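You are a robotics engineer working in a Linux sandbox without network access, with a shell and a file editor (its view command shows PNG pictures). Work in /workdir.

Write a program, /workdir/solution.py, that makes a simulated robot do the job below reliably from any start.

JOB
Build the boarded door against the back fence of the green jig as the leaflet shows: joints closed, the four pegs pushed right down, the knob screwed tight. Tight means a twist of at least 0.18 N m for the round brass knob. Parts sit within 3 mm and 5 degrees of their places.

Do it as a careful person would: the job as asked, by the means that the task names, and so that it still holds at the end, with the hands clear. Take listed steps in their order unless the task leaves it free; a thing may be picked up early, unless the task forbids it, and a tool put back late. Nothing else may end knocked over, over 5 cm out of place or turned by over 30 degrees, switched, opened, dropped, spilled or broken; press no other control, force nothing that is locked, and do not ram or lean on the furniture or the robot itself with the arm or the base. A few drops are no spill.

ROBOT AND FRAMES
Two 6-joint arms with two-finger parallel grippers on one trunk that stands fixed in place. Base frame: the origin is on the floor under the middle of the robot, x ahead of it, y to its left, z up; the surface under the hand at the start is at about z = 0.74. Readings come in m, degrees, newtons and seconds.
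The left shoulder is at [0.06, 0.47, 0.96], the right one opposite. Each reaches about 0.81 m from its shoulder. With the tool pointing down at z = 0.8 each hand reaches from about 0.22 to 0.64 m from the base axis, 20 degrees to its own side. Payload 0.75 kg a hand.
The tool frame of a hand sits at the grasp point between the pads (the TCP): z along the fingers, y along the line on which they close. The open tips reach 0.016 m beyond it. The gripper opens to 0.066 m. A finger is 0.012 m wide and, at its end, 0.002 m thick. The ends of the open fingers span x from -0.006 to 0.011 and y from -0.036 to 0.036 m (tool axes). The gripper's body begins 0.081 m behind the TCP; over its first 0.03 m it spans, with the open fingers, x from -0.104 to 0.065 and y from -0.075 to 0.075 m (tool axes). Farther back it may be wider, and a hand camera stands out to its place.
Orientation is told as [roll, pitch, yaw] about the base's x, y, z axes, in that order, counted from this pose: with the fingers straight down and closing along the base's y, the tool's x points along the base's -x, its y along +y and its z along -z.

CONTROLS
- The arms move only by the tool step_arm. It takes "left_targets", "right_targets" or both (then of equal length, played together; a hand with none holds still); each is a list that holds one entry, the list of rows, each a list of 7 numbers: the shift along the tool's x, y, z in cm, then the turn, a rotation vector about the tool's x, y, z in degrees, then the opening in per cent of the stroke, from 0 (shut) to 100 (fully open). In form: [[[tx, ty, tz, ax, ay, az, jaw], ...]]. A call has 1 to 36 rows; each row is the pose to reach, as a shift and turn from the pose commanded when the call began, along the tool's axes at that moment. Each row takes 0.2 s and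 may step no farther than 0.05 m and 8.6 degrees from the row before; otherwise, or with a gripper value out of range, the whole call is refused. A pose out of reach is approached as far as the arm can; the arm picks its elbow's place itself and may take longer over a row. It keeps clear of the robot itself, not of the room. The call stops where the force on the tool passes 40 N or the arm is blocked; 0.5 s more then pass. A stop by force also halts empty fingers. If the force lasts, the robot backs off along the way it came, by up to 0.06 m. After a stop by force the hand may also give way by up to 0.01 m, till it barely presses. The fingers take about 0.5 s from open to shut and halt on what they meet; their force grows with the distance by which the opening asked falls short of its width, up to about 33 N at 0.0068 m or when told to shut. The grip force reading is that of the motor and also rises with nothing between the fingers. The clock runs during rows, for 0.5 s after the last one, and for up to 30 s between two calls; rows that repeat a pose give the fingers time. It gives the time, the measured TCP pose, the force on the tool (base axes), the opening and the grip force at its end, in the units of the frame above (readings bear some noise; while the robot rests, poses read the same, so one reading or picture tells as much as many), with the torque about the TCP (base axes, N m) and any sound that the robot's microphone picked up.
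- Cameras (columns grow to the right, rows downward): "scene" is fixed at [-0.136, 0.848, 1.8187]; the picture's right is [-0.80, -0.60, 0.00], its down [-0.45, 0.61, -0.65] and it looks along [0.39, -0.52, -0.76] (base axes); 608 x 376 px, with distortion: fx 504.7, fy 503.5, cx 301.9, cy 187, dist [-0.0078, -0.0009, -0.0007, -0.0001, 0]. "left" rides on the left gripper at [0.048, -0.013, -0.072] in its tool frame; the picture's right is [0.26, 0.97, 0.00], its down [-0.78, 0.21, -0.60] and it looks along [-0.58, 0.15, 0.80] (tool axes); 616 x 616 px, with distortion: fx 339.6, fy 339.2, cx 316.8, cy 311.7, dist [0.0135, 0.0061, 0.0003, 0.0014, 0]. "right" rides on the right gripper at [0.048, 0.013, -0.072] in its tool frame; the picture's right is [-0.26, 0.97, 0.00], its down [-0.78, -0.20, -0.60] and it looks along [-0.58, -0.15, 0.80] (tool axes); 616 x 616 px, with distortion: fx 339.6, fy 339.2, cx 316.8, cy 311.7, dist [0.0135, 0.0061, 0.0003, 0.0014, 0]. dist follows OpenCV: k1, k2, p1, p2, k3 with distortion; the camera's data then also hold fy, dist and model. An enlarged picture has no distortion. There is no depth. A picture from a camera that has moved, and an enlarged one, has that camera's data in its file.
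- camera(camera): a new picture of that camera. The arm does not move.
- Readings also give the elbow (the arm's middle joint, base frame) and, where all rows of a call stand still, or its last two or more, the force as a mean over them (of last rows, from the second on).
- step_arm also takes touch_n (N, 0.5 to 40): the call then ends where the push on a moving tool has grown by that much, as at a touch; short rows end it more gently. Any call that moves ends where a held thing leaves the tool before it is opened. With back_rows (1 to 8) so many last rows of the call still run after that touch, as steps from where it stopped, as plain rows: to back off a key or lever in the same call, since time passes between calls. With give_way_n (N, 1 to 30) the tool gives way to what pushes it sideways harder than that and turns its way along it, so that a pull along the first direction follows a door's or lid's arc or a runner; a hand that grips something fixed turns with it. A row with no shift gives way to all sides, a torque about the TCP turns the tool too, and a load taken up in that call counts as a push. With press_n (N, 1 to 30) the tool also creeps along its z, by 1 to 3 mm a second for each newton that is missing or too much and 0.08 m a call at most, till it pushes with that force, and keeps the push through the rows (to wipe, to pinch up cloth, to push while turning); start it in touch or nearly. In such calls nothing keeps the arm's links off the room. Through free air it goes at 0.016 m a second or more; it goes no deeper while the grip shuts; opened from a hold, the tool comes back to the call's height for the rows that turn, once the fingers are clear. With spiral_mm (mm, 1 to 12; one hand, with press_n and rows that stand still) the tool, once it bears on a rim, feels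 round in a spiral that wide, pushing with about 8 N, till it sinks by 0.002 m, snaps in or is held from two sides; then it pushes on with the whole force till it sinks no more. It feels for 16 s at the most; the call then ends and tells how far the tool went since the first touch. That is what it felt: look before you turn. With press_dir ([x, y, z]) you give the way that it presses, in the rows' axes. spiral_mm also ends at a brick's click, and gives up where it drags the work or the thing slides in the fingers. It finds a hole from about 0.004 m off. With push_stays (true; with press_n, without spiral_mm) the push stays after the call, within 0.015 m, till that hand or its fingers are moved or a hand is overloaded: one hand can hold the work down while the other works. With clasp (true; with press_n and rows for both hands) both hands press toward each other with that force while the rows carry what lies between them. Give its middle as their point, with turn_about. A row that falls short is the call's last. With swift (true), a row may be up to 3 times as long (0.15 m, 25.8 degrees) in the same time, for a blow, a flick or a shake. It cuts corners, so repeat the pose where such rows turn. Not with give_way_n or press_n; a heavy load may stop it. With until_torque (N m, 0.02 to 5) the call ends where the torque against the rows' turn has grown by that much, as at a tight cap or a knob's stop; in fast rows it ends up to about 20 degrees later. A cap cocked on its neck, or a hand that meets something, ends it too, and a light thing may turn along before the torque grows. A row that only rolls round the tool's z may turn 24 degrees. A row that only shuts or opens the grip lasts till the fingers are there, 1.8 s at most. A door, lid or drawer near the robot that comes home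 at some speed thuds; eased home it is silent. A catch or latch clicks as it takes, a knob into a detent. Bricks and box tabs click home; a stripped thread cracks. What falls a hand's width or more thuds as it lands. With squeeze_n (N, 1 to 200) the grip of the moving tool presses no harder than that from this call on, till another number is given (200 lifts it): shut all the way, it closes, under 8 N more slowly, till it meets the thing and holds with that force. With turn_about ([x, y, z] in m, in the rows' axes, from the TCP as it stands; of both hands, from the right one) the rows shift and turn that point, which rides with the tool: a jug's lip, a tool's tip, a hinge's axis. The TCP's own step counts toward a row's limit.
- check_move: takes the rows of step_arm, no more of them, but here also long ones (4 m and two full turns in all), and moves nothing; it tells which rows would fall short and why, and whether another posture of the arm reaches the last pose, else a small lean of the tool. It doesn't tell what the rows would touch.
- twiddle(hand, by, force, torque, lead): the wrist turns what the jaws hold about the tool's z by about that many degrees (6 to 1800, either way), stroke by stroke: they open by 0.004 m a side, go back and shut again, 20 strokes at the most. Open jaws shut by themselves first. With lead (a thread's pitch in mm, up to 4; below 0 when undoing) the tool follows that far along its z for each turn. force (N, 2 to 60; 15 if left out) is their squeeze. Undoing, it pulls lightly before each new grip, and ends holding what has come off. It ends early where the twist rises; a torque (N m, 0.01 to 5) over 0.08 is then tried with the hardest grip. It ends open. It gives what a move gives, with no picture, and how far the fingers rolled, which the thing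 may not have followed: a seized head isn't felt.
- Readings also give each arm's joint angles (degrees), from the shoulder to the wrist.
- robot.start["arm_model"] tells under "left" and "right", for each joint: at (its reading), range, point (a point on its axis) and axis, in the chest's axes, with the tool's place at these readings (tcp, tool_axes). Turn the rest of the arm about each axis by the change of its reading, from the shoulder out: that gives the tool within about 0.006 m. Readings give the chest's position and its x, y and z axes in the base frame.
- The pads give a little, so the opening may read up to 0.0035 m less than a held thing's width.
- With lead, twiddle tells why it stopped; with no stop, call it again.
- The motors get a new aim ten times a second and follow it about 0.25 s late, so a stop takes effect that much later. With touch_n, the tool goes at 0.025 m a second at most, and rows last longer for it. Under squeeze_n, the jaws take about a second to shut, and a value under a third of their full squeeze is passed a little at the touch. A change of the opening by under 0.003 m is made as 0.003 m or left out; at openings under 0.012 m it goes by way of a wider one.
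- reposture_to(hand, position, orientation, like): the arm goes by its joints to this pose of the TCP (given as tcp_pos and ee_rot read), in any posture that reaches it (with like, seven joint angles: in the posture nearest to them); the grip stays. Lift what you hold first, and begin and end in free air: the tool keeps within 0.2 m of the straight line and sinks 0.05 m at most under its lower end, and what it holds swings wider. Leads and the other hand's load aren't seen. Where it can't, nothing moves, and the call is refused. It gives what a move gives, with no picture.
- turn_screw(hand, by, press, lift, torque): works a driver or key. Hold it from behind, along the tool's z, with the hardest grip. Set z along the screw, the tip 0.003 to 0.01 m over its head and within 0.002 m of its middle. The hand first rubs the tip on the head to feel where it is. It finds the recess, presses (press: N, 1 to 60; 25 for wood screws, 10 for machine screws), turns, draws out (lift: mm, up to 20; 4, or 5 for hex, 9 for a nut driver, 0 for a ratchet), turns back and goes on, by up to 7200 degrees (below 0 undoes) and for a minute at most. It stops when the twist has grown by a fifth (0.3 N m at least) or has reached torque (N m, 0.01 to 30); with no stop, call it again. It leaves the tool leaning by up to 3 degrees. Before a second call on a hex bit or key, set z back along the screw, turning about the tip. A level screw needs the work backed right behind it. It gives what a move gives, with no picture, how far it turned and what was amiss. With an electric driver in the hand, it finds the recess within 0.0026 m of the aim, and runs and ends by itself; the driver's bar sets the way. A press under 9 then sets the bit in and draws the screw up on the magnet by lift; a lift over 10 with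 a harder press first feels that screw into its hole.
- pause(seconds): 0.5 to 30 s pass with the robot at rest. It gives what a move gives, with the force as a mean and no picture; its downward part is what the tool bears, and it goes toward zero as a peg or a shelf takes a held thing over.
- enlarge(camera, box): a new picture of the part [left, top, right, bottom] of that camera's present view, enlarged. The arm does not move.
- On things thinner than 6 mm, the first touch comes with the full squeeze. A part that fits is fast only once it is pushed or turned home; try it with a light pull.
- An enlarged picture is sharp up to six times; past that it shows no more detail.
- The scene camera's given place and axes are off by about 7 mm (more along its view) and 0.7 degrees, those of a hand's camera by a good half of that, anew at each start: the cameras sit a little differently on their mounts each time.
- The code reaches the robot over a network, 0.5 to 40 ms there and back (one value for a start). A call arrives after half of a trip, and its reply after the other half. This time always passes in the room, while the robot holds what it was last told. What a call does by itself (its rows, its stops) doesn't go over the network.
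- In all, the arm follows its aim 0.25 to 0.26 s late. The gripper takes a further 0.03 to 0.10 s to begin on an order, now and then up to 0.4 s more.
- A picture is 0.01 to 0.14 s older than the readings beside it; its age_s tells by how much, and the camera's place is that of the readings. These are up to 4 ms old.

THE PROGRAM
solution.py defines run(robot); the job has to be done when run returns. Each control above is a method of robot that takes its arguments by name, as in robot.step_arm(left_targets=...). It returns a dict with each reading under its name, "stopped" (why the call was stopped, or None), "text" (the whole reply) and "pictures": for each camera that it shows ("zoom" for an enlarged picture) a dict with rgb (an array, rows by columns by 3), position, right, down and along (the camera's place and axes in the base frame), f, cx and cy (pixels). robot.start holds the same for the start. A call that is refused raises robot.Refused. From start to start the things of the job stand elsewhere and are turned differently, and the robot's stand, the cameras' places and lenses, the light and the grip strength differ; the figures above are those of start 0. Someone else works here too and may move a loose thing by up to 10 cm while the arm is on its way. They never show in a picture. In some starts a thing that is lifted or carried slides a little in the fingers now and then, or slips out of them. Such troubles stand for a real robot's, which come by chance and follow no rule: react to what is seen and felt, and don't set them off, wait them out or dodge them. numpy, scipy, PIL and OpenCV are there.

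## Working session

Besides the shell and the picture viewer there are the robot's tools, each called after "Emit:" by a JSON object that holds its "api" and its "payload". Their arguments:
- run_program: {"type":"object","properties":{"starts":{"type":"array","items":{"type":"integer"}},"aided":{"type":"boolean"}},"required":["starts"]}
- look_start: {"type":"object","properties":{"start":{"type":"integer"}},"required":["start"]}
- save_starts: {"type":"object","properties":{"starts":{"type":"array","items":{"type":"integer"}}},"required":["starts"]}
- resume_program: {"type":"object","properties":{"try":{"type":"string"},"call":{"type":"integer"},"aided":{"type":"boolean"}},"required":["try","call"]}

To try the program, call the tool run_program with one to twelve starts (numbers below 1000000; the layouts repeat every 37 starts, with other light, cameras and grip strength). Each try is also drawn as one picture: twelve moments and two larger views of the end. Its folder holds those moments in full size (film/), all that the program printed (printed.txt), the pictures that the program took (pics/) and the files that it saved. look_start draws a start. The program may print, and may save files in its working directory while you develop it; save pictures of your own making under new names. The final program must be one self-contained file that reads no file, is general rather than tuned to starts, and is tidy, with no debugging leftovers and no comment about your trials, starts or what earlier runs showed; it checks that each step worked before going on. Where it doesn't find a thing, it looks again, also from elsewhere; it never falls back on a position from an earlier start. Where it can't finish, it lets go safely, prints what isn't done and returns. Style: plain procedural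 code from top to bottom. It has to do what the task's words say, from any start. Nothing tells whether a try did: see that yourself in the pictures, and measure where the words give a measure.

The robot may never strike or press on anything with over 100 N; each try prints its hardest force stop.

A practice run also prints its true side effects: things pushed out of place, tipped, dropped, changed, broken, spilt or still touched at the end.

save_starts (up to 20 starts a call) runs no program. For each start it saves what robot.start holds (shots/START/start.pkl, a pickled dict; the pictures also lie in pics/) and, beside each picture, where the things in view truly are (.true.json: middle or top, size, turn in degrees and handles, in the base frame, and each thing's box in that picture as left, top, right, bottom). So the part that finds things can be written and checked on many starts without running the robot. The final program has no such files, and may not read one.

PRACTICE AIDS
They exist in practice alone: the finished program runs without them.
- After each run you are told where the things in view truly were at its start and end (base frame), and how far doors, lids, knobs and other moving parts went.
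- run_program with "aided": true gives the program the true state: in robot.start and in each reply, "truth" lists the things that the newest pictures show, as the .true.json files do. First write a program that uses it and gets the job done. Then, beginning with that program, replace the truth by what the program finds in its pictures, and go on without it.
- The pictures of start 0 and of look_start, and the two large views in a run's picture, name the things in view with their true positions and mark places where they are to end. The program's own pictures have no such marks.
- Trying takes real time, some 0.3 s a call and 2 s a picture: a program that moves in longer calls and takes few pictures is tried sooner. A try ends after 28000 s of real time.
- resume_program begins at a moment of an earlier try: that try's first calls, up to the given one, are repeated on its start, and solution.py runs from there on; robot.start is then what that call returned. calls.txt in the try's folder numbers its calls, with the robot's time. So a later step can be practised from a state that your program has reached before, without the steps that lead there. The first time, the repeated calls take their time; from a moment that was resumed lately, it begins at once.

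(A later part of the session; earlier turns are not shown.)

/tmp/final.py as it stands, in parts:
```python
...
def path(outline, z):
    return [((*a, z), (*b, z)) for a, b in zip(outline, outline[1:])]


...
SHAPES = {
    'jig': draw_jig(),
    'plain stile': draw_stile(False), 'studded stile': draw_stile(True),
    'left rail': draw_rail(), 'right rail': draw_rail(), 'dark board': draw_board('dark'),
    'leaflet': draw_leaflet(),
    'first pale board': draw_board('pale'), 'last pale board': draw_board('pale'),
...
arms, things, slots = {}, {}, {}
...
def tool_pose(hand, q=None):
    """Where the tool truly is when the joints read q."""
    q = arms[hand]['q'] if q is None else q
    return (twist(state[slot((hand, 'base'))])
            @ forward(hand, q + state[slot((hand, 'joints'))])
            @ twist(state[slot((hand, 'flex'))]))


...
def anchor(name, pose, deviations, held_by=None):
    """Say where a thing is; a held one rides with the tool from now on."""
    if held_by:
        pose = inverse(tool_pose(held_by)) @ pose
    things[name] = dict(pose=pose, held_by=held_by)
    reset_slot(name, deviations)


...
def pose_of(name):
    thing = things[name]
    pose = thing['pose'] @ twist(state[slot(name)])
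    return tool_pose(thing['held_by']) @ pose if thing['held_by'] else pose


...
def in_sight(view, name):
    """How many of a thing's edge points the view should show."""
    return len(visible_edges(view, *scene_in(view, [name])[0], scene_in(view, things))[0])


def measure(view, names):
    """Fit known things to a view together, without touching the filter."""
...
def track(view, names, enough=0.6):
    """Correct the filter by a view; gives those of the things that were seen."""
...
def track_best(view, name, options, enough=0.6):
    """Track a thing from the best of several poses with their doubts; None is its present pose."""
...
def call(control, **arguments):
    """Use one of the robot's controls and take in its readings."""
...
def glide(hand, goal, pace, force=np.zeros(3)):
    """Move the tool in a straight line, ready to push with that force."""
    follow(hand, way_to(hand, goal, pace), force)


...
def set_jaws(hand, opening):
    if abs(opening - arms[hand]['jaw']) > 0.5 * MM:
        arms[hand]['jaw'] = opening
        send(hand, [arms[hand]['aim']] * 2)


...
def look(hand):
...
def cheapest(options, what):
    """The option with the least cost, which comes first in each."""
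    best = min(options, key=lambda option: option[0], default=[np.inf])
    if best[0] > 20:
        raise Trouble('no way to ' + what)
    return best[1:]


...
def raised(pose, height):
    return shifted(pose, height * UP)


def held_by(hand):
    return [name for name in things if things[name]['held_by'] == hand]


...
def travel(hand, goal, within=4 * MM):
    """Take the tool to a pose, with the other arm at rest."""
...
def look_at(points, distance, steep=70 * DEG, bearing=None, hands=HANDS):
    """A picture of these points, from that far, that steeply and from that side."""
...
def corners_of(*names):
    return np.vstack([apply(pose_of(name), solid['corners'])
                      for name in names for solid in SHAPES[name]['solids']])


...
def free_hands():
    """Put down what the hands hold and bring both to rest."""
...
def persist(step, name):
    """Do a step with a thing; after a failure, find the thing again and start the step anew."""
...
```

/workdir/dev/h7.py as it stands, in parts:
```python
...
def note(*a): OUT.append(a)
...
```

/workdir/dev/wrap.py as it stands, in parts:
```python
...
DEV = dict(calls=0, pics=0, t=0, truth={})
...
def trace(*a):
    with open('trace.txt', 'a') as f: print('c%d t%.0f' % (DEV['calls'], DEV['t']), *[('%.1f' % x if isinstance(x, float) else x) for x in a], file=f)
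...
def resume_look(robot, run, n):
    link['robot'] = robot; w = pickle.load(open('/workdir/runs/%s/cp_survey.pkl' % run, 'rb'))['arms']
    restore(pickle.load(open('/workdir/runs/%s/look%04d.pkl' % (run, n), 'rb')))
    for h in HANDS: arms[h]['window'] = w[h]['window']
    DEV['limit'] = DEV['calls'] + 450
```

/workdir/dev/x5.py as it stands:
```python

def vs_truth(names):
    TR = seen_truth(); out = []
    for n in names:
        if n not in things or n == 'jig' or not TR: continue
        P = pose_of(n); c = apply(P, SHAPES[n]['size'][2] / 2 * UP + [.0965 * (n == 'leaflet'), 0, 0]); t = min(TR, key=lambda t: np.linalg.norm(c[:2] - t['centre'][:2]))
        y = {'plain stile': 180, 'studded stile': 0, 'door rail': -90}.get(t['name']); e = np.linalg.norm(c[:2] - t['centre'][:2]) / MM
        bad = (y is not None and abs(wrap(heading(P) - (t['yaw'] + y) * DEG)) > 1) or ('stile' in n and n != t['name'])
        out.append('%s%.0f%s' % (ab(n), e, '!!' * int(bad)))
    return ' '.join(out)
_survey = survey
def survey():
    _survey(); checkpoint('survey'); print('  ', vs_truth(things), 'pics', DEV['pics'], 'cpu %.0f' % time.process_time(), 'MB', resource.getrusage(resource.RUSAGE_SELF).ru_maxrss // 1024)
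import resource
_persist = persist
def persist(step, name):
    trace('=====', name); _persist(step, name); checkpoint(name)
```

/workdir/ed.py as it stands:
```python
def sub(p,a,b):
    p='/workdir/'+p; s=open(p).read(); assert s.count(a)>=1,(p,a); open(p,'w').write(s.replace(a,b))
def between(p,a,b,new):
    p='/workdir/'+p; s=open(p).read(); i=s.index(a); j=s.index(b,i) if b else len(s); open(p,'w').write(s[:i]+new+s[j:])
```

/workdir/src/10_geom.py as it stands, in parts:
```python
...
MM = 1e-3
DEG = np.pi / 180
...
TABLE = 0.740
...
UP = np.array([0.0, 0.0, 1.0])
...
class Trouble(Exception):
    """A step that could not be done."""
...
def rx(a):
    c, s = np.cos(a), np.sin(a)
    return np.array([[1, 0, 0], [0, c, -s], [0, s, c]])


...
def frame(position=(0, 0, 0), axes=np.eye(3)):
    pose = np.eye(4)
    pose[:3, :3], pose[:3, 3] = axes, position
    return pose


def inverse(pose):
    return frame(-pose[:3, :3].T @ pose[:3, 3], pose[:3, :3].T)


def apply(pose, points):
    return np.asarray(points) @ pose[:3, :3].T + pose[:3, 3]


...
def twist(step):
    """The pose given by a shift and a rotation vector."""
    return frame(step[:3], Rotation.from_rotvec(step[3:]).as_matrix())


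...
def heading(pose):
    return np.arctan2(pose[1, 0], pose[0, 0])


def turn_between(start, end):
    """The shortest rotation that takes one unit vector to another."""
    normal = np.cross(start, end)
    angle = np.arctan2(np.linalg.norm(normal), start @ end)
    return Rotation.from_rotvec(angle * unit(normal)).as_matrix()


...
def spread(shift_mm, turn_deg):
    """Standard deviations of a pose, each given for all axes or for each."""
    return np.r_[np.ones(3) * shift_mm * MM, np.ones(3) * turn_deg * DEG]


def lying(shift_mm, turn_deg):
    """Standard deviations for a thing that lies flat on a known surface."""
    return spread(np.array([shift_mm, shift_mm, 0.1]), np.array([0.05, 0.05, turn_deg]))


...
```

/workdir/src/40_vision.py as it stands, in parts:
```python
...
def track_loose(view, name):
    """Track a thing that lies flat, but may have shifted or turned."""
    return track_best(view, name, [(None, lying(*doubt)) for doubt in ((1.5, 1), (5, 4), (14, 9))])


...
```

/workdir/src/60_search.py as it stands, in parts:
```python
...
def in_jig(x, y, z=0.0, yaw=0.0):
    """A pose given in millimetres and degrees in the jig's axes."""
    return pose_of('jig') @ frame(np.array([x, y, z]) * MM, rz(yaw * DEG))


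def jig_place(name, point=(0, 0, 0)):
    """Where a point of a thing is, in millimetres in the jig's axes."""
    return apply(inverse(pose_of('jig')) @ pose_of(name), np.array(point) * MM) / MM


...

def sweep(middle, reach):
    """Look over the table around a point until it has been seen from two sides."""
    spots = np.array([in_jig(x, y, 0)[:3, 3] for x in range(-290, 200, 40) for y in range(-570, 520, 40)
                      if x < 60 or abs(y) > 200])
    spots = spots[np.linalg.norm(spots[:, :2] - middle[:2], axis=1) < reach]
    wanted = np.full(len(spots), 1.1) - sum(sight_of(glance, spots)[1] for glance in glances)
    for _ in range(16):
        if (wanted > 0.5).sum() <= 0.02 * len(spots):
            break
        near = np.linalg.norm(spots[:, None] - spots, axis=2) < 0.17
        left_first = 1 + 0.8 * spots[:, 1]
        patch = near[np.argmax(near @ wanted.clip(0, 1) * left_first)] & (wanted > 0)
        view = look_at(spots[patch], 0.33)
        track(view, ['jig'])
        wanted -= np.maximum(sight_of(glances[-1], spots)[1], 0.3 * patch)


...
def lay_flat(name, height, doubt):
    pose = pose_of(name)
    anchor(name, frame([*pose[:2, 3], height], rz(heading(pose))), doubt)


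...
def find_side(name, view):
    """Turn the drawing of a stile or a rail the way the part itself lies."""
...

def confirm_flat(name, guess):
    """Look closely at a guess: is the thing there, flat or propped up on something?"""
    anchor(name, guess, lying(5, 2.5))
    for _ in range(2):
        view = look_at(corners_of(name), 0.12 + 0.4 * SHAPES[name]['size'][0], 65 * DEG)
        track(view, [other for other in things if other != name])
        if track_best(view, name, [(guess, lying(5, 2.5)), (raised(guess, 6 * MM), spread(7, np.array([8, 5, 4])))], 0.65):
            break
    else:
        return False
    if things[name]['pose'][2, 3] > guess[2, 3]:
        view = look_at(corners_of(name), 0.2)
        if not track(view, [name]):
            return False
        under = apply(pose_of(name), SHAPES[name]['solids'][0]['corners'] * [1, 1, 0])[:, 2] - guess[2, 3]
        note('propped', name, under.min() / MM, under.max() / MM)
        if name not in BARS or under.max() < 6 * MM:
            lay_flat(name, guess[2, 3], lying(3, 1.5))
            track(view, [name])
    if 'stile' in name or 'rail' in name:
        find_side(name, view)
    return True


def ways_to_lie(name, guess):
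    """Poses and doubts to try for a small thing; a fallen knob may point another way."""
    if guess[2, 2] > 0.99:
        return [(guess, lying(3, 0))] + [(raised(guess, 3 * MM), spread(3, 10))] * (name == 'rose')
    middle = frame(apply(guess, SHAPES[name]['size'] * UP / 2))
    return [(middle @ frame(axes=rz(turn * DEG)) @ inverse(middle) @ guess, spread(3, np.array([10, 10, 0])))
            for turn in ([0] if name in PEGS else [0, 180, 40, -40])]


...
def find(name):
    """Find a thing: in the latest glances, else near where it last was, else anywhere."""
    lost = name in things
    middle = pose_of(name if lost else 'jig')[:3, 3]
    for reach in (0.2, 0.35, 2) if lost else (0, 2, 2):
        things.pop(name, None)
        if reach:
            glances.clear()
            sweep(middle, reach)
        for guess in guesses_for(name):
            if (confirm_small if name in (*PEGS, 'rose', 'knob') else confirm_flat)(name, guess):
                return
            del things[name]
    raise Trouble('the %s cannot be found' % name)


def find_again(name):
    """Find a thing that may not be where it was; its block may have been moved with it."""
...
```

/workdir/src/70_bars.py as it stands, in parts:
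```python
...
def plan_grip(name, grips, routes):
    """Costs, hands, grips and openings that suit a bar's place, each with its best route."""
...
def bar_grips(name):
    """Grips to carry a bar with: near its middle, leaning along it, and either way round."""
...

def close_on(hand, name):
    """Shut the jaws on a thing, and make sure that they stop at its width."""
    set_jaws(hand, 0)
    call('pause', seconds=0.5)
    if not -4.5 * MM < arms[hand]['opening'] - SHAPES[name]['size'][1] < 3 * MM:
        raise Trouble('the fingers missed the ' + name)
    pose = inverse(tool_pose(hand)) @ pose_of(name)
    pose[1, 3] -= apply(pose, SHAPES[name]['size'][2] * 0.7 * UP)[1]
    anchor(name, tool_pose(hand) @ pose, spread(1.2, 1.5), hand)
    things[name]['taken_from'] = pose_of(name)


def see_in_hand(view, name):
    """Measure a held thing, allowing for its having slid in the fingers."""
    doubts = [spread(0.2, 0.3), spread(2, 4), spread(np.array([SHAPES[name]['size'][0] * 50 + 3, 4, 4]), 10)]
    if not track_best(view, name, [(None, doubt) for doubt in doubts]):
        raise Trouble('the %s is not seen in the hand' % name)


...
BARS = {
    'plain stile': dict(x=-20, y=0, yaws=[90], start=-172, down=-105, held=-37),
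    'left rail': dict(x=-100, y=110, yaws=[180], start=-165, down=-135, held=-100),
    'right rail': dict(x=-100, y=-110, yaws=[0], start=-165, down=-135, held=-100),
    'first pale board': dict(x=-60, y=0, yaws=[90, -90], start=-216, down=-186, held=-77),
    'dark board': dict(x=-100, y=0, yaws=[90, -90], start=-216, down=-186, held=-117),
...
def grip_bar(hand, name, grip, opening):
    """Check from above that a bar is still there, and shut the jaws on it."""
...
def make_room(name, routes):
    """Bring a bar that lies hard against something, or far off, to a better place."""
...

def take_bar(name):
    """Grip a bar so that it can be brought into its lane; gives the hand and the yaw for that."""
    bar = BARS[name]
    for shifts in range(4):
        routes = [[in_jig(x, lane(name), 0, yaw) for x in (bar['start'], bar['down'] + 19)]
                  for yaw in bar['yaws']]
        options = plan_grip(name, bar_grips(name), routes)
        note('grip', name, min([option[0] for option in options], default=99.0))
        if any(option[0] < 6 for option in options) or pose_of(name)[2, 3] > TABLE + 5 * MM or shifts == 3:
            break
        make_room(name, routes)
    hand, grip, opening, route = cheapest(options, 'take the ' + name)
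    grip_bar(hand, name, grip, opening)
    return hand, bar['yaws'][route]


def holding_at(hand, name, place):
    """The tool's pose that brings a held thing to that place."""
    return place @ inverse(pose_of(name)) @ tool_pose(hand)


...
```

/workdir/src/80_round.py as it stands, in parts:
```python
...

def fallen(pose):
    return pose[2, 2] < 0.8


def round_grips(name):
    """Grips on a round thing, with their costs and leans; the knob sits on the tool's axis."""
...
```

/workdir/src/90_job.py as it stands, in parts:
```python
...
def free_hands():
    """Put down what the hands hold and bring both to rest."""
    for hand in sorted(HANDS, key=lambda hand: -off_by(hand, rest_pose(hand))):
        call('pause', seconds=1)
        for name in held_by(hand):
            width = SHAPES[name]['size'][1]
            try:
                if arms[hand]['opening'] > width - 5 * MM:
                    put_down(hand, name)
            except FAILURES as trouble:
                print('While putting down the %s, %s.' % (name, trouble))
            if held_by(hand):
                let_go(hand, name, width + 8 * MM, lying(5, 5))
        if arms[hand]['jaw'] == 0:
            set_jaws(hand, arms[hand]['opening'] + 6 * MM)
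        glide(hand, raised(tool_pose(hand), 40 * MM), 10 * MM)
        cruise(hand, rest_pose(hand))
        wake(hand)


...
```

```bash
cd /workdir; python3 - <<'EOF'
from ed import *
between('src/60_search.py', 'def confirm_flat(', 'def ways_to_lie(', '''def ways_to_rest(name, guess):
    """Merits, poses and doubts to try for a large thing: flat, propped up, rolled, or on its edge."""
    half = frame(SHAPES[name]['size'][2] / 2 * UP)
    rolled = [(0, 6), (0, 20), (25, 18), (-25, 18), (50, 16), (-50, 16), (90, 10), (-90, 10)]
    return [(0, guess, lying(5, 2.5))] + [
        (-0.18, raised(guess @ half @ frame(axes=rx(roll * DEG)) @ inverse(half), rise * MM),
         spread(7, np.array([9, 5, 5]))) for roll, rise in (rolled if name in BARS else rolled[:1])]


def refined(view, name, ways, shrink):
    """The best of these ways to rest, each fitted to one more view and credited with that fit."""
    fitted = []
    for merit, pose, doubt in ways:
        anchor(name, pose, doubt)
        fit = measure(view, [name]) if in_sight(view, name) >= 20 else None
        gain = fit['found'][0] - 0.003 * fit['surprise'] if fit else 0
        fitted.append((merit + gain, pose @ twist(fit['step']), shrink * doubt) if gain > 0.55
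                      else (merit + 0.55, pose, doubt))
    return sorted(fitted, key=lambda way: -way[0])[:6]


def confirm_large(name, guess):
    """Look closely at a guess; unless the thing plainly lies flat there, look from both sides too."""
    ways = ways_to_rest(name, guess)
    anchor(name, *ways[0][1:])
    for count, bearing in enumerate((None, heading(guess) + np.pi / 2, heading(guess) - np.pi / 2)):
        view = look_at(corners_of(name), 0.12 + 0.4 * SHAPES[name]['size'][0], 65 * DEG, bearing)
        track_others(view, name)
        if track_best(view, name, [(guess, lying(5, 2.5))], 0.85):
            break
        ways = refined(view, name, ways, 0.7 if count else 0.4)
        anchor(name, *ways[0][1:])
        note('ways', name, ['%.2f/%.0f' % (way[0], np.arccos(way[1][2, 2].clip(-1, 1)) / DEG) for way in ways])
        if ways[0][0] < (0, 1.1 + 0.02, 3 * 0.65)[count]:
            return False
    else:
        under = apply(pose_of(name), SHAPES[name]['solids'][0]['corners'] * [1, 1, 0])
        if name not in BARS or under[:, 2].max() < guess[2, 3] + 6 * MM:
            lay_flat(name, guess[2, 3], lying(3, 1.5))
        track(view, [name])
    if ('stile' in name or 'rail' in name) and pose_of(name)[2, 2] > 0.4:
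        find_side(name, view)
    return True


''')
sub('src/60_search.py', 'else confirm_flat)', 'else confirm_large)')
sub('src/60_search.py', '''def sweep(middle, reach):''', '''def track_others(view, name=None):
    """Track all things but one; a bar on the table may have been pushed aside."""
    others = [other for other in things if other != name]
    seen = track(view, others)
    for other in others:
        if (other in BARS and other not in seen and pose_of(other)[2, 3] < TABLE + 3 * MM
                and in_sight(view, other) >= 60):
            track_best(view, other, [(None, lying(5, 4)), (None, lying(14, 9))], 0.75)


def sweep(middle, reach):''')
sub('src/60_search.py', """        track(view, ['jig'])
        wanted""", """        track_others(view)
        wanted""")
for f in ('60_search','70_bars','80_round'):
    sub('src/%s.py'%f, "track(view, [other for other in things if other != name])", "track_others(view, name)")
sub('src/70_bars.py', '''def close_on(hand, name):
    """Shut the jaws on a thing, and make sure that they stop at its width."""
    set_jaws(hand, 0)
    call('pause', seconds=0.5)
    if not -4.5 * MM < arms[hand]['opening'] - SHAPES[name]['size'][1] < 3 * MM:
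        raise Trouble('the fingers missed the ' + name)
    pose = inverse(tool_pose(hand)) @ pose_of(name)
    pose[1, 3] -= apply(pose, SHAPES[name]['size'][2] * 0.7 * UP)[1]
''', '''def width_in(hand, name):
    """A thing's size along the line on which the fingers close."""
    return SHAPES[name]['size'][np.abs(tool_pose(hand)[:3, 1] @ pose_of(name)[:3, :3]).argmax()]


def close_on(hand, name):
    """Shut the jaws on a thing, and make sure that they stop at its width."""
    set_jaws(hand, 0)
    call('pause', seconds=0.5)
    if not -4.5 * MM < arms[hand]['opening'] - width_in(hand, name) < 3 * MM:
        raise Trouble('the fingers missed the ' + name)
    pose = inverse(tool_pose(hand)) @ pose_of(name)
    pose[1, 3] -= apply(pose, SHAPES[name]['size'][2] * (0.5 if name in BARS else 0.7) * UP)[1]
''')
sub('src/90_job.py', "width = SHAPES[name]['size'][1]", "width = width_in(hand, name)")
sub('src/70_bars.py', '''def take_bar(name):''', '''def lay_over(name):
    """Take a bar that stands on its edge, and let it tip over onto the jig's plate."""
    side = np.sign(pose_of(name)[2, 1])
    standing = frame(SHAPES[name]['size'][2] / 2 * UP, rx(-side * 90 * DEG))
    tipped = frame([0, -side * 20 * MM, 0], rx(side * 47 * DEG)) @ frame([0, side * 20 * MM, 0])
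    places = [in_jig(-228, y, 0, yaw) for y in (-40, 0, 40) for yaw in (90, -90)]
    grips = [(cost, standing @ grip) for cost, grip in bar_grips(name)]
    hand, grip, opening, route = cheapest(plan_grip(name, grips, [[place @ tipped] for place in places]),
                                          'lay the %s over' % name)
    grip_bar(hand, name, grip, opening)
    travel(hand, holding_at(hand, name, raised(places[route] @ tipped, 15 * MM)))
    see_in_hand(look(hand), name)
    glide(hand, holding_at(hand, name, places[route] @ tipped), 4 * MM)
    set_jaws(hand, 38 * MM)
    anchor(name, places[route], lying(5, 3))
    glide(hand, tool_pose(hand) @ frame(-45 * MM * UP), 6 * MM)
    find(name)


def take_bar(name):''')
sub('src/70_bars.py', """        if any(option[0] < 6 for option in options) or pose_of(name)[2, 3] > TABLE + 5 * MM or shifts == 3:
            break
        make_room(name, routes)
""", """        if any(option[0] < 6 for option in options) or shifts == 3:
            break
        if fallen(pose_of(name)):
            lay_over(name)
        elif pose_of(name)[2, 3] < TABLE + 5 * MM:
            make_room(name, routes)
        else:
            break
""")
sub('src/80_round.py', '''def fallen(pose):
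    return pose[2, 2] < 0.8


''', '')
sub('src/10_geom.py', '''def turn_between(start, end):''', '''def fallen(pose):
    return pose[2, 2] < 0.8


def turn_between(start, end):''')
sub('src/60_search.py', "(0, 1.1 + 0.02, 3 * 0.65)[count]", "(0, 1.12, 1.95)[count]")
EOF
cat dev/x8.py | head -40; grep -n "^27[0-7] \|^32[0-7] " runs/035_start42/calls.txt
```

```text
def run(robot):
    resume_look(robot, '030_start16', 810)
    del things['knob']; anchor('knob', frame(seat_of('knob', 45)), lying(9, 0))
    try:
        find_again('knob'); print('found', pose_of('knob')[:3, 3] / MM, pose_of('knob')[:3, 2] * 100, DEV['calls'])
        checkpoint('found')
        fit_knob('knob'); close_door(); free_hands(); print('done')
    except Trouble as t: print(t)
270:270 592.6 s pause
271:271 594.5 s step_arm
272:272 596.2 s step_arm
273:273 597.0 s reposture_to
274:274 601.2 s step_arm
275:275 603.1 s step_arm
276:276 603.1 s camera
277:277 608.5 s step_arm
320:320 714.4 s step_arm
321:321 716.1 s step_arm
322:322 716.9 s reposture_to
323:323 721.8 s step_arm
324:324 722.8 s step_arm
325:325 724.0 s step_arm
326:326 724.0 s camera
327:327 729.3 s step_arm
```

```bash
cd /workdir; cat > dev/y1.py <<'EOF'
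def run(robot):
    n = 276 if robot.start['t'] < 650 else 326
    resume_look(robot, '035_start42', n)
    anchor('right rail', frame([0.36, -0.02, 0.80]), lying(9, 0))
    try:
        find_again('right rail'); print('found', pose_of('right rail')[:3, 3] / MM, pose_of('right rail')[:3, 2] * 100, DEV['calls'])
        persist(fit_bar, 'right rail'); print('done', DEV['calls']); free_hands()
    except Trouble as t: print(t)
EOF
./mk y1
```

```text
(no output)
```

Emit:
{"api": "resume_program", "payload": {"try": "035_start42", "call": 326, "aided": true}}

```text
start 42: the program ran to its end; ended at 1055 s after 157 calls; force stops 0; side effects: none; picture: runs/036_start42/film.png
truly, at the start (base frame, m): plain stile middle [0.368, 0.321, 0.75], turned -172.0 degrees; studded stile middle [0.407, -0.065, 0.758], turned -174.0 degrees; door rail middle [0.332, 0.396, 0.75], turned 90.0 degrees; door rail middle [0.397, -0.171, 0.75], turned -104.0 degrees; pale door board middle [0.368, 0.486, 0.748], turned -5.0 degrees; dark door board middle [0.515, 0.602, 0.748], turned 3.0 degrees; pale door board middle [0.469, -0.36, 0.748], turned -19.0 degrees; walnut peg middle [0.542, 0.521, 0.764], turned -94.0 degrees; walnut peg middle [0.54, 0.488, 0.764], turned -94.0 degrees; walnut peg middle [0.731, 0.343, 0.758], turned -115.0 degrees; walnut peg middle [0.573, 0.315, 0.758], turned -101.0 degrees; brass knob rose middle [0.543, -0.201, 0.768], turned -80.0 degrees; round brass knob middle [0.553, -0.261, 0.781], turned -80.0 degrees; knob block middle [0.548, -0.231, 0.755], turned -80.0 degrees; leaflet middle [0.711, 0.054, 0.873], turned -92.0 degrees; peg block middle [0.538, 0.471, 0.749], turned -94.0 degrees
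truly, at the end (base frame, m): plain stile middle [0.525, 0.125, 0.762], turned -90.0 degrees; studded stile middle [0.406, -0.078, 0.758], turned -178.0 degrees; door rail middle [0.445, 0.235, 0.762], turned -90.0 degrees; door rail middle [0.445, 0.014, 0.762], turned 90.0 degrees; pale door board middle [0.368, 0.486, 0.748], turned -5.0 degrees; dark door board middle [0.515, 0.602, 0.748], turned 3.0 degrees; pale door board middle [0.469, -0.36, 0.748], turned -19.0 degrees; walnut peg middle [0.542, 0.521, 0.764], turned -94.0 degrees; walnut peg middle [0.54, 0.488, 0.764], turned -94.0 degrees; walnut peg middle [0.731, 0.343, 0.758], turned -115.0 degrees; walnut peg middle [0.573, 0.315, 0.758], turned -101.0 degrees; brass knob rose middle [0.543, -0.201, 0.768], turned -80.0 degrees; round brass knob middle [0.553, -0.261, 0.781], turned -80.0 degrees; short lattice strip middle [0.415, -0.564, 0.758], turned 0.0 degrees; short lattice strip middle [0.415, -0.598, 0.758], turned 0.0 degrees; strip rack middle [0.415, -0.615, 0.747], turned -90.0 degrees
found [399.9 -54.4 760.2] [  0.5 100.    2. ] 336
The right rail takes another try: the right rail is not there.
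The right rail takes another try: the left arm stopped: stopped in row 6 (left hand): the held thing left the tool; the commanded pose is now the measured one.
done 474
```

Emit:
{"api": "resume_program", "payload": {"try": "035_start42", "call": 276, "aided": true}}

```text
start 42: the program ran to its end; ended at 896 s after 132 calls; force stops 0; side effects: none; picture: runs/037_start42/film.png
truly, at the start (base frame, m): plain stile middle [0.368, 0.321, 0.75], turned -172.0 degrees; studded stile middle [0.407, -0.065, 0.758], turned -174.0 degrees; door rail middle [0.332, 0.396, 0.75], turned 90.0 degrees; door rail middle [0.397, -0.171, 0.75], turned -104.0 degrees; pale door board middle [0.368, 0.486, 0.748], turned -5.0 degrees; dark door board middle [0.515, 0.602, 0.748], turned 3.0 degrees; pale door board middle [0.469, -0.36, 0.748], turned -19.0 degrees; walnut peg middle [0.542, 0.521, 0.764], turned -94.0 degrees; walnut peg middle [0.54, 0.488, 0.764], turned -94.0 degrees; walnut peg middle [0.731, 0.343, 0.758], turned -115.0 degrees; walnut peg middle [0.573, 0.315, 0.758], turned -101.0 degrees; brass knob rose middle [0.543, -0.201, 0.768], turned -80.0 degrees; round brass knob middle [0.553, -0.261, 0.781], turned -80.0 degrees; knob block middle [0.548, -0.231, 0.755], turned -80.0 degrees; leaflet middle [0.711, 0.054, 0.873], turned -92.0 degrees; peg block middle [0.538, 0.471, 0.749], turned -94.0 degrees
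truly, at the end (base frame, m): plain stile middle [0.525, 0.125, 0.762], turned -90.0 degrees; studded stile middle [0.407, -0.069, 0.758], turned -174.0 degrees; door rail middle [0.445, 0.235, 0.762], turned -90.0 degrees; door rail middle [0.445, 0.014, 0.762], turned 90.0 degrees; pale door board middle [0.368, 0.486, 0.748], turned -5.0 degrees; dark door board middle [0.515, 0.602, 0.748], turned 3.0 degrees; pale door board middle [0.469, -0.36, 0.748], turned -19.0 degrees; walnut peg middle [0.542, 0.521, 0.764], turned -94.0 degrees; walnut peg middle [0.54, 0.488, 0.764], turned -94.0 degrees; walnut peg middle [0.731, 0.343, 0.758], turned -115.0 degrees; walnut peg middle [0.573, 0.315, 0.758], turned -101.0 degrees; brass knob rose middle [0.543, -0.201, 0.768], turned -80.0 degrees; short lattice strip middle [0.415, -0.564, 0.758], turned 0.0 degrees; short lattice strip middle [0.415, -0.598, 0.758], turned 0.0 degrees; strip rack middle [0.415, -0.615, 0.747], turned -90.0 degrees; long lattice strip middle [0.415, -0.632, 0.758], turned 0.0 degrees
found [401.2 -43.8 764.9] [ 4.  51.8 85.4] 294
The right rail takes another try: the left arm stopped: stopped in row 3 (left hand): the held thing left the tool; the commanded pose is now the measured one.
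The right rail takes another try: something is in the way of the left hand.
done 399
```

```bash
cd /workdir; grep -v "err\|  v[0-9]* j:" runs/036_start42/trace.txt | awk '!/rr:/ || c[$3]++<1' | cut -c1-150 | head -70; echo; grep "#\|STOP\|glide" runs/037_start42/trace.txt | cut -c1-150 | head -40
```

```text
c328 t727   v328 ss:0.91 /8
c330 t731   v330 lpb:0.87 /8
c330 t731   v330 lpb:0.87 /1
c332 t736   v332 ps:0.78 ss:0.95 l:0.90 /18
c332 t736   v332 rr:0.65 /1
c332 t736 # ways right rail ['0.72/89', '0.65/0', '0.63/91', '0.53/22', '0.47/64', '0.46/30']
c334 t744   v334 rr:0.16 /6
c334 t744 # ways right rail ['1.45/91', '1.27/90', '1.20/0', '1.08/22', '1.02/64', '1.01/30']
c336 t751   v336 rr:0.54 /3
c336 t751 # ways right rail ['2.25/89', '1.99/91', '1.77/0', '1.73/24', '1.67/28', '1.57/71']
c336 t751 # grip right rail 99.0
c342 t769   v342 rr:0.87 /47
c344 t773 glide left [347.3 -45.3 865.9] miss [-0.   0.2  1.5] 0.1 F [-0.7  1.5 -3.7] o 58.1
c349 t785 glide right [ 297.6 -460.9 1040.6] miss [-0.  -0.4  0.4] 0.3 F [-0.1 -0.8 -3.9] o 66.0
c359 t806   v359 lpb:0.77 /11
c359 t806   v359 lpb:0.77 /2
c361 t812   v361 rr:0.65 /4
c361 t812 # ways right rail ['0.72/91', '0.64/0', '0.64/89', '0.51/32', '0.51/42', '0.49/32']
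c364 t823   v364 rr:0.57 /5
c364 t823 # ways right rail ['1.57/91', '1.42/89', '1.20/0', '1.09/32', '1.06/42', '1.04/32']
c367 t834   v367 rr:0.61 /9
c367 t834 # ways right rail ['2.44/90', '2.19/90', '1.75/0', '1.66/33', '1.61/42', '1.59/32']
c367 t834 # grip right rail 99.0
c371 t850   v371 rr:0.88 /3
c372 t853 glide left [444.3 -44.6 803.5] miss [ 2.4 -1.3 -0. ] 0.7 F [-7.7 12.1  0.1] o 58.1
c373 t854 glide left [444.3 -44.6 803.5] miss [-0.  -0.2  0.1] 0.4 F [  8.  -12.6  -3.1] o 58.1
c374 t855 glide left [444.3 -44.6 783.5] miss [ 0.2 -1.2  0. ] 0.3 F [-7.1 11.8  1.4] o 58.1
c377 t859 glide left [445.1 -45.9 847.8] miss [-1.   0.5 -3.4] 0.7 F [-1.   0.8 -3.8] o 19.2
c380 t866 glide left [324.1  80.9 805.2] miss [ 0.7  0.4 -1. ] 0.6 F [-4.9  4.2  1.7] o 19.2
c381 t866   v381 rr:0.89 /1
c382 t868 glide left [323.7  80.7 790.3] miss [ 2.5 -0.3  1.6] 0.3 F [ 1.5 -0.2  2.3] o 19.2
c384 t872 glide left [352.9 102.4 819.8] miss [-0.   0.5 -0.7] 0.3 F [-1.4  0.6 -2.7] o 38.2
c385 t874 glide left [352.9 102.8 831.3] miss [-1.1  1.4 -2.1] 0.7 F [ 1.6 -1.3 -3.2] o 38.2
c393 t893   v393 rr:0.97 /0
c395 t898   v395 rr:0.88 /1
c395 t898 # side right rail 26.1 1
c395 t898 # grip right rail 0.4
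c399 t905   v399 rr:0.93 /1
c400 t907 glide left [310.   74.3 794.1] miss [ 0.6 -0.3 -0.1] 0.2 F [ 0.2 -1.6  2.1] o 58.1
c401 t908 glide left [310.   74.3 774.1] miss [-0.6  0.7 -1.1] 0.4 F [-0.3  0.3  0.7] o 58.1
c404 t913 glide left [309.   75.4 824.9] miss [-0.7 -0.1 -3.1] 0.3 F [-0.4 -1.1 -3.9] o 39.1
c406 t918 glide left [332.4  14.3 808.4] miss [-0.2  1.6 -0.8] 0.1 F [-0.3  1.2  1.5] o 39.1
c407 t918   v407 rr:0.74 /1
c408 t920 glide left [331.9  16.1 826.4] miss [-0.3 -0.5 -1.5] 0.5 F [-0.5 -0.2 -4.7] o 39.1
c410 t923 STOP stopped in row 6 (left hand): the held thing left the tool; the commanded pose is now the measured one
c413 t928 glide left [334.5  13.6 830.1] miss [ 3.9 -3.8 14.3] 2.0 F [ 1.3 -1.5 -2.1] o 47.5
c418 t940 glide right [ 297.  -461.8 1040.2] miss [-0.2 -0.2  0.9] 0.2 F [-0.9 -0.3 -3.7] o 66.0
c433 t976   v433 rr:0.93 /1
c437 t987   v437 rr:0.95 /3
c437 t987 # side right rail 64.1 1
c437 t987 # grip right rail 0.5
c440 t992   v440 rr:0.96 /1
c441 t994 glide left [334.5  16.2 794.2] miss [-0.2 -0.7 -1.7] 0.3 F [ 0.6 -0.1  2.1] o 57.6
c442 t995 glide left [334.5  16.2 794.2] miss [-0.1  1.3 -1.9] 0.2 F [ 3.4 -6.3 -2.7] o 57.6
c443 t996 glide left [334.5  16.2 794.2] miss [-0.2  1.3 -0.3] 0.3 F [ 0.4  0.1 -3.1] o 57.6
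c444 t997 glide left [334.5  16.2 774.2] miss [-0.4  1.3 -1.2] 0.4 F [-0.7  0.7  1.3] o 57.6
c447 t1001 glide left [334.1  17.3 824.9] miss [-0.1 -0.9 -0.4] 0.2 F [-1.2  0.6 -4.4] o 39.1
c449 t1004 glide left [331.   14.2 808.3] miss [ 0.4  0.8 -0.3] 0.2 F [-0.3  0.1  1.5] o 39.1
c450 t1004   v450 rr:0.73 /1
c451 t1006 glide left [331.4  15.  826.6] miss [-0.1 -0.1 -1.5] 0.3 F [ 0.1 -0.9 -4.3] o 39.1
c453 t1009 glide left [331.6  14.9 785.1] miss [-0.8  0.8 -0.1] 0.2 F [ 0.6 -0.9  0.9] o 39.1
c454 t1009   v454 rr:0.79 /0
c455 t1011 glide left [331.5  14.9 777. ] miss [-0.5 -0.   1.2] 0.1 F [-3.7  6.4  1.5] o 39.1
c456 t1012 glide left [331.5  14.9 777. ] miss [ 1.2 -0.4  0.6] 0.4 F [-1.2  2.3  0.8] o 39.1
c457 t1013 glide left [346.5  14.9 776.1] miss [-1.6 -0.1 -1. ] 0.3 F [-5.5  7.5  0.9] o 39.1
c457 t1013 # feed -150 [-1.7  0.1  1.8] 0.2 [-5.5  7.5  0.9]
c458 t1015 glide left [361.5  15.  776.1] miss [-0.5  0.3 -1.1] 0.2 F [-6.   7.4  1.3] o 39.1
c458 t1015 # feed -135 [-0.6  0.4  1.7] 0.1 [-6.   7.4  1.3]
c459 t1016 glide left [361.5  15.  773.6] miss [1.1 0.4 0.7] 0.3 F [ 0.3 -0.9  2.7] o 39.1
c463 t1020 # down [-133.5    2.2    0.5]

c285 t627 # ways right rail ['0.70/31', '0.69/31', '0.55/0', '0.46/78', '0.46/13', '0.45/26']
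c287 t634 # ways right rail ['1.61/32', '1.59/32', '1.10/0', '1.06/70', '1.01/13', '1.00/26']
c289 t641 # ways right rail ['2.50/31', '2.49/31', '1.65/0', '1.62/13', '1.61/70', '1.59/26']
c294 t657 # side right rail 60.6 1
c294 t657 # grip right rail 1.5
c296 t664 glide left [358.1 -25.4 827.1] miss [-0.5 -0.7 -0.9] 0.2 F [-2.2  3.4  1.6] o 66.0
c299 t668 glide left [356.7 -25.9 802.4] miss [-0.  -1.  -0.4] 0.5 F [ 0.4 -0.9  2.9] o 49.0
c300 t670 glide left [356.7 -25.9 782.4] miss [ 0.  -0.2  0.6] 0.0 F [ 0.1 -1.2  2.4] o 49.0
c303 t674 STOP stopped in row 3 (left hand): the held thing left the tool; the commanded pose is now the measured one
c306 t678 glide left [354.4 -27.7 866.7] miss [ 3.2 -2.8 14.2] 1.7 F [ 0.5  0.1 -4.6] o 47.8
c310 t687 glide right [ 297.6 -460.6 1038.3] miss [ 0.9  0.4 -0.7] 0.5 F [-0.3 -0.7 -2.9] o 66.0
c319 t709 # ways right rail ['0.57/37', '0.55/0', '0.37/0', '0.37/0', '0.37/25', '0.37/50']
c321 t717 # ways right rail ['1.49/37', '1.10/0', '0.93/27', '0.92/0', '0.92/0', '0.92/50']
c323 t723 # ways right rail ['2.41/37', '1.65/0', '1.55/21', '1.47/0', '1.47/0', '1.47/50']
c328 t739 # side right rail 29.5 1
c328 t739 # grip right rail 9.6
c331 t747 glide left [362.9 -33.8 820. ] miss [ 0.3 -0.4  0.5] 0.1 F [ 0.2 -0.7  2.3] o 65.8
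c334 t751 glide left [362.  -33.8 794.9] miss [ 0.2 -0.   0.9] 0.3 F [-1.2  2.   1.7] o 57.6
c335 t753 glide left [362.  -33.8 774.9] miss [ 2.1 -1.8 10.5] 0.6 F [-7.4 13.6 16. ] o 57.6
c337 t756 glide left [364.3 -35.9 825.4] miss [0.3 0.6 0.6] 0.2 F [ 0.2  0.4 -4.8] o 57.6
c338 t757 glide left [364.6 -35.3 835.5] miss [-0.9 -0.1  0.7] 0.4 F [ 0.1 -0.7 -2.9] o 57.6
c342 t766 glide right [ 296.2 -462.  1040.4] miss [ 0.6  0.  -0.2] 0.3 F [-0.5  0.6 -3.2] o 66.0
c352 t790 # ways right rail ['0.70/15', '0.67/15', '0.67/15', '0.60/15', '0.55/0', '0.44/99']
c354 t797 # ways right rail ['1.66/15', '1.63/15', '1.63/15', '1.56/15', '1.16/108', '1.10/0']
c358 t811 # ways right rail ['2.57/15', '2.55/15', '2.54/15', '2.47/15', '1.89/109', '1.65/0']
c362 t824 # side right rail 97.4 1
c362 t824 # grip right rail 0.6
c365 t831 glide left [352.9 -41.1 823.9] miss [ 0.6 -0.5 -1.7] 0.3 F [ 0.7 -1.6  1.6] o 65.8
c368 t834 glide left [352.4 -41.4 798.9] miss [-1.2  2.6 -2.9] 0.6 F [-1.2  4.8  0.8] o 57.6
c369 t836 glide left [352.4 -41.4 798.9] miss [-0.7 -0.1 -0.2] 0.1 F [-1.8  3.2 -1.8] o 57.6
c370 t837 glide left [352.4 -41.4 778.9] miss [ 0.8  1.  -0.5] 0.1 F [-0.6  1.3  1.6] o 57.6
c373 t841 glide left [353.3 -40.4 830.2] miss [-0.2 -2.1  1.6] 0.3 F [ 0.1 -0.2 -4.4] o 39.1
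c375 t844 glide left [330.5  14.4 808.1] miss [-0.2  1.  -0.4] 0.3 F [ 1.7 -0.5  1.9] o 39.1
c377 t847 glide left [330.3  15.5 825.9] miss [-0.6  1.3 -1.1] 0.2 F [-0.4  0.  -4.8] o 39.1
c379 t850 glide left [330.4  14.9 784.5] miss [ 0.3 -0.3 -0.8] 0.3 F [ 0.3 -2.1  2.1] o 39.1
c381 t852 glide left [330.4  14.8 776.3] miss [ 0.3 -0.  -1. ] 0.3 F [-3.5  7.2  1.8] o 39.1
c382 t853 glide left [345.4  14.8 775.3] miss [-0.6  0.3 -0. ] 0.1 F [-4.3  6.4  1. ] o 39.1
c382 t853 # feed -150 [-0.6  0.3  3. ] -0.1 [-4.3  6.4  1. ]
c383 t855 glide left [360.4  14.9 775.3] miss [-0.1  0.3 -1.1] 0.1 F [-5.2  7.7  1.1] o 39.1
c383 t855 # feed -135 [-0.1  0.4  1.9] 0.0 [-5.2  7.7  1.1]
```

```bash
cd /workdir; python3 - <<'EOF'
from ed import *
sub('src/40_vision.py', '''    """Track a thing that lies flat, but may have shifted or turned."""
    return track_best(view, name, [(None, lying(*doubt)) for doubt in ((1.5, 1), (5, 4), (14, 9))])
''', '''    """Track a thing that may have shifted or turned; one that lies flat stays so."""
    doubt = lying if pose_of(name)[2, 2] > 0.999 else spread
    return track_best(view, name, [(None, doubt(*sizes)) for sizes in ((1.5, 1), (5, 4), (14, 9))])
''')
EOF
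cat dev/x5.py > dev/y2.py; cat >> dev/y2.py <<'EOF'

import random
DROP = {}; LOSE = {}
_follow = follow
def follow(hand, path, *a, **k):
    held = [n for n in held_by(hand) if n in DROP]
    if held and len(path) > 9 and np.linalg.norm((tool_pose(hand, path[-1]) - tool_pose(hand))[:2, 3]) > 0.06 and pose_of(held[0])[2, 3] > TABLE + .04:
        n = held[0]; share = DROP.pop(n); k0 = max(1, int(share * len(path)))
        LOSE.update(on=True, rows=len(path[:k0 + 3]))
        try: _follow(hand, path[:k0 + 3], *a, **k)
        finally: LOSE.clear()
        arms[hand]['jaw'] = 50 * MM; where = jig_place(n); call('pause', seconds=1); set_jaws(hand, 0)
        print('DROP', n, where, DEV['calls']); trace('DROP', n, where)
        raise Trouble('dropped')
    _follow(hand, path, *a, **k)
_call2 = call
def call(control, **k):
    if LOSE and control == 'step_arm':
        key = [x for x in k if x.endswith('_targets')][0]; rows = k[key][0]; LOSE['rows'] -= len(rows)
        if LOSE['rows'] <= 0 or len(rows) < 20:
            for r in rows[-3:]: r[6] = 75.0
    return _call2(control, **k)
_persist2 = persist
def persist(step, name):
    if name not in BARS: return
    _persist2(step, name); print('  done', name, DEV['calls'])
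_run = run
def run(robot):
    rnd = random.Random(str(robot.start['left_tcp_pos']) + 'c')
    for n in BARS: DROP[n] = rnd.uniform(0.1, 0.75)
    DEV['limit'] = 1700
    _run(robot)
EOF
./mk y2; rm -rf runs/00* runs/01*
```

```text
(no output)
```

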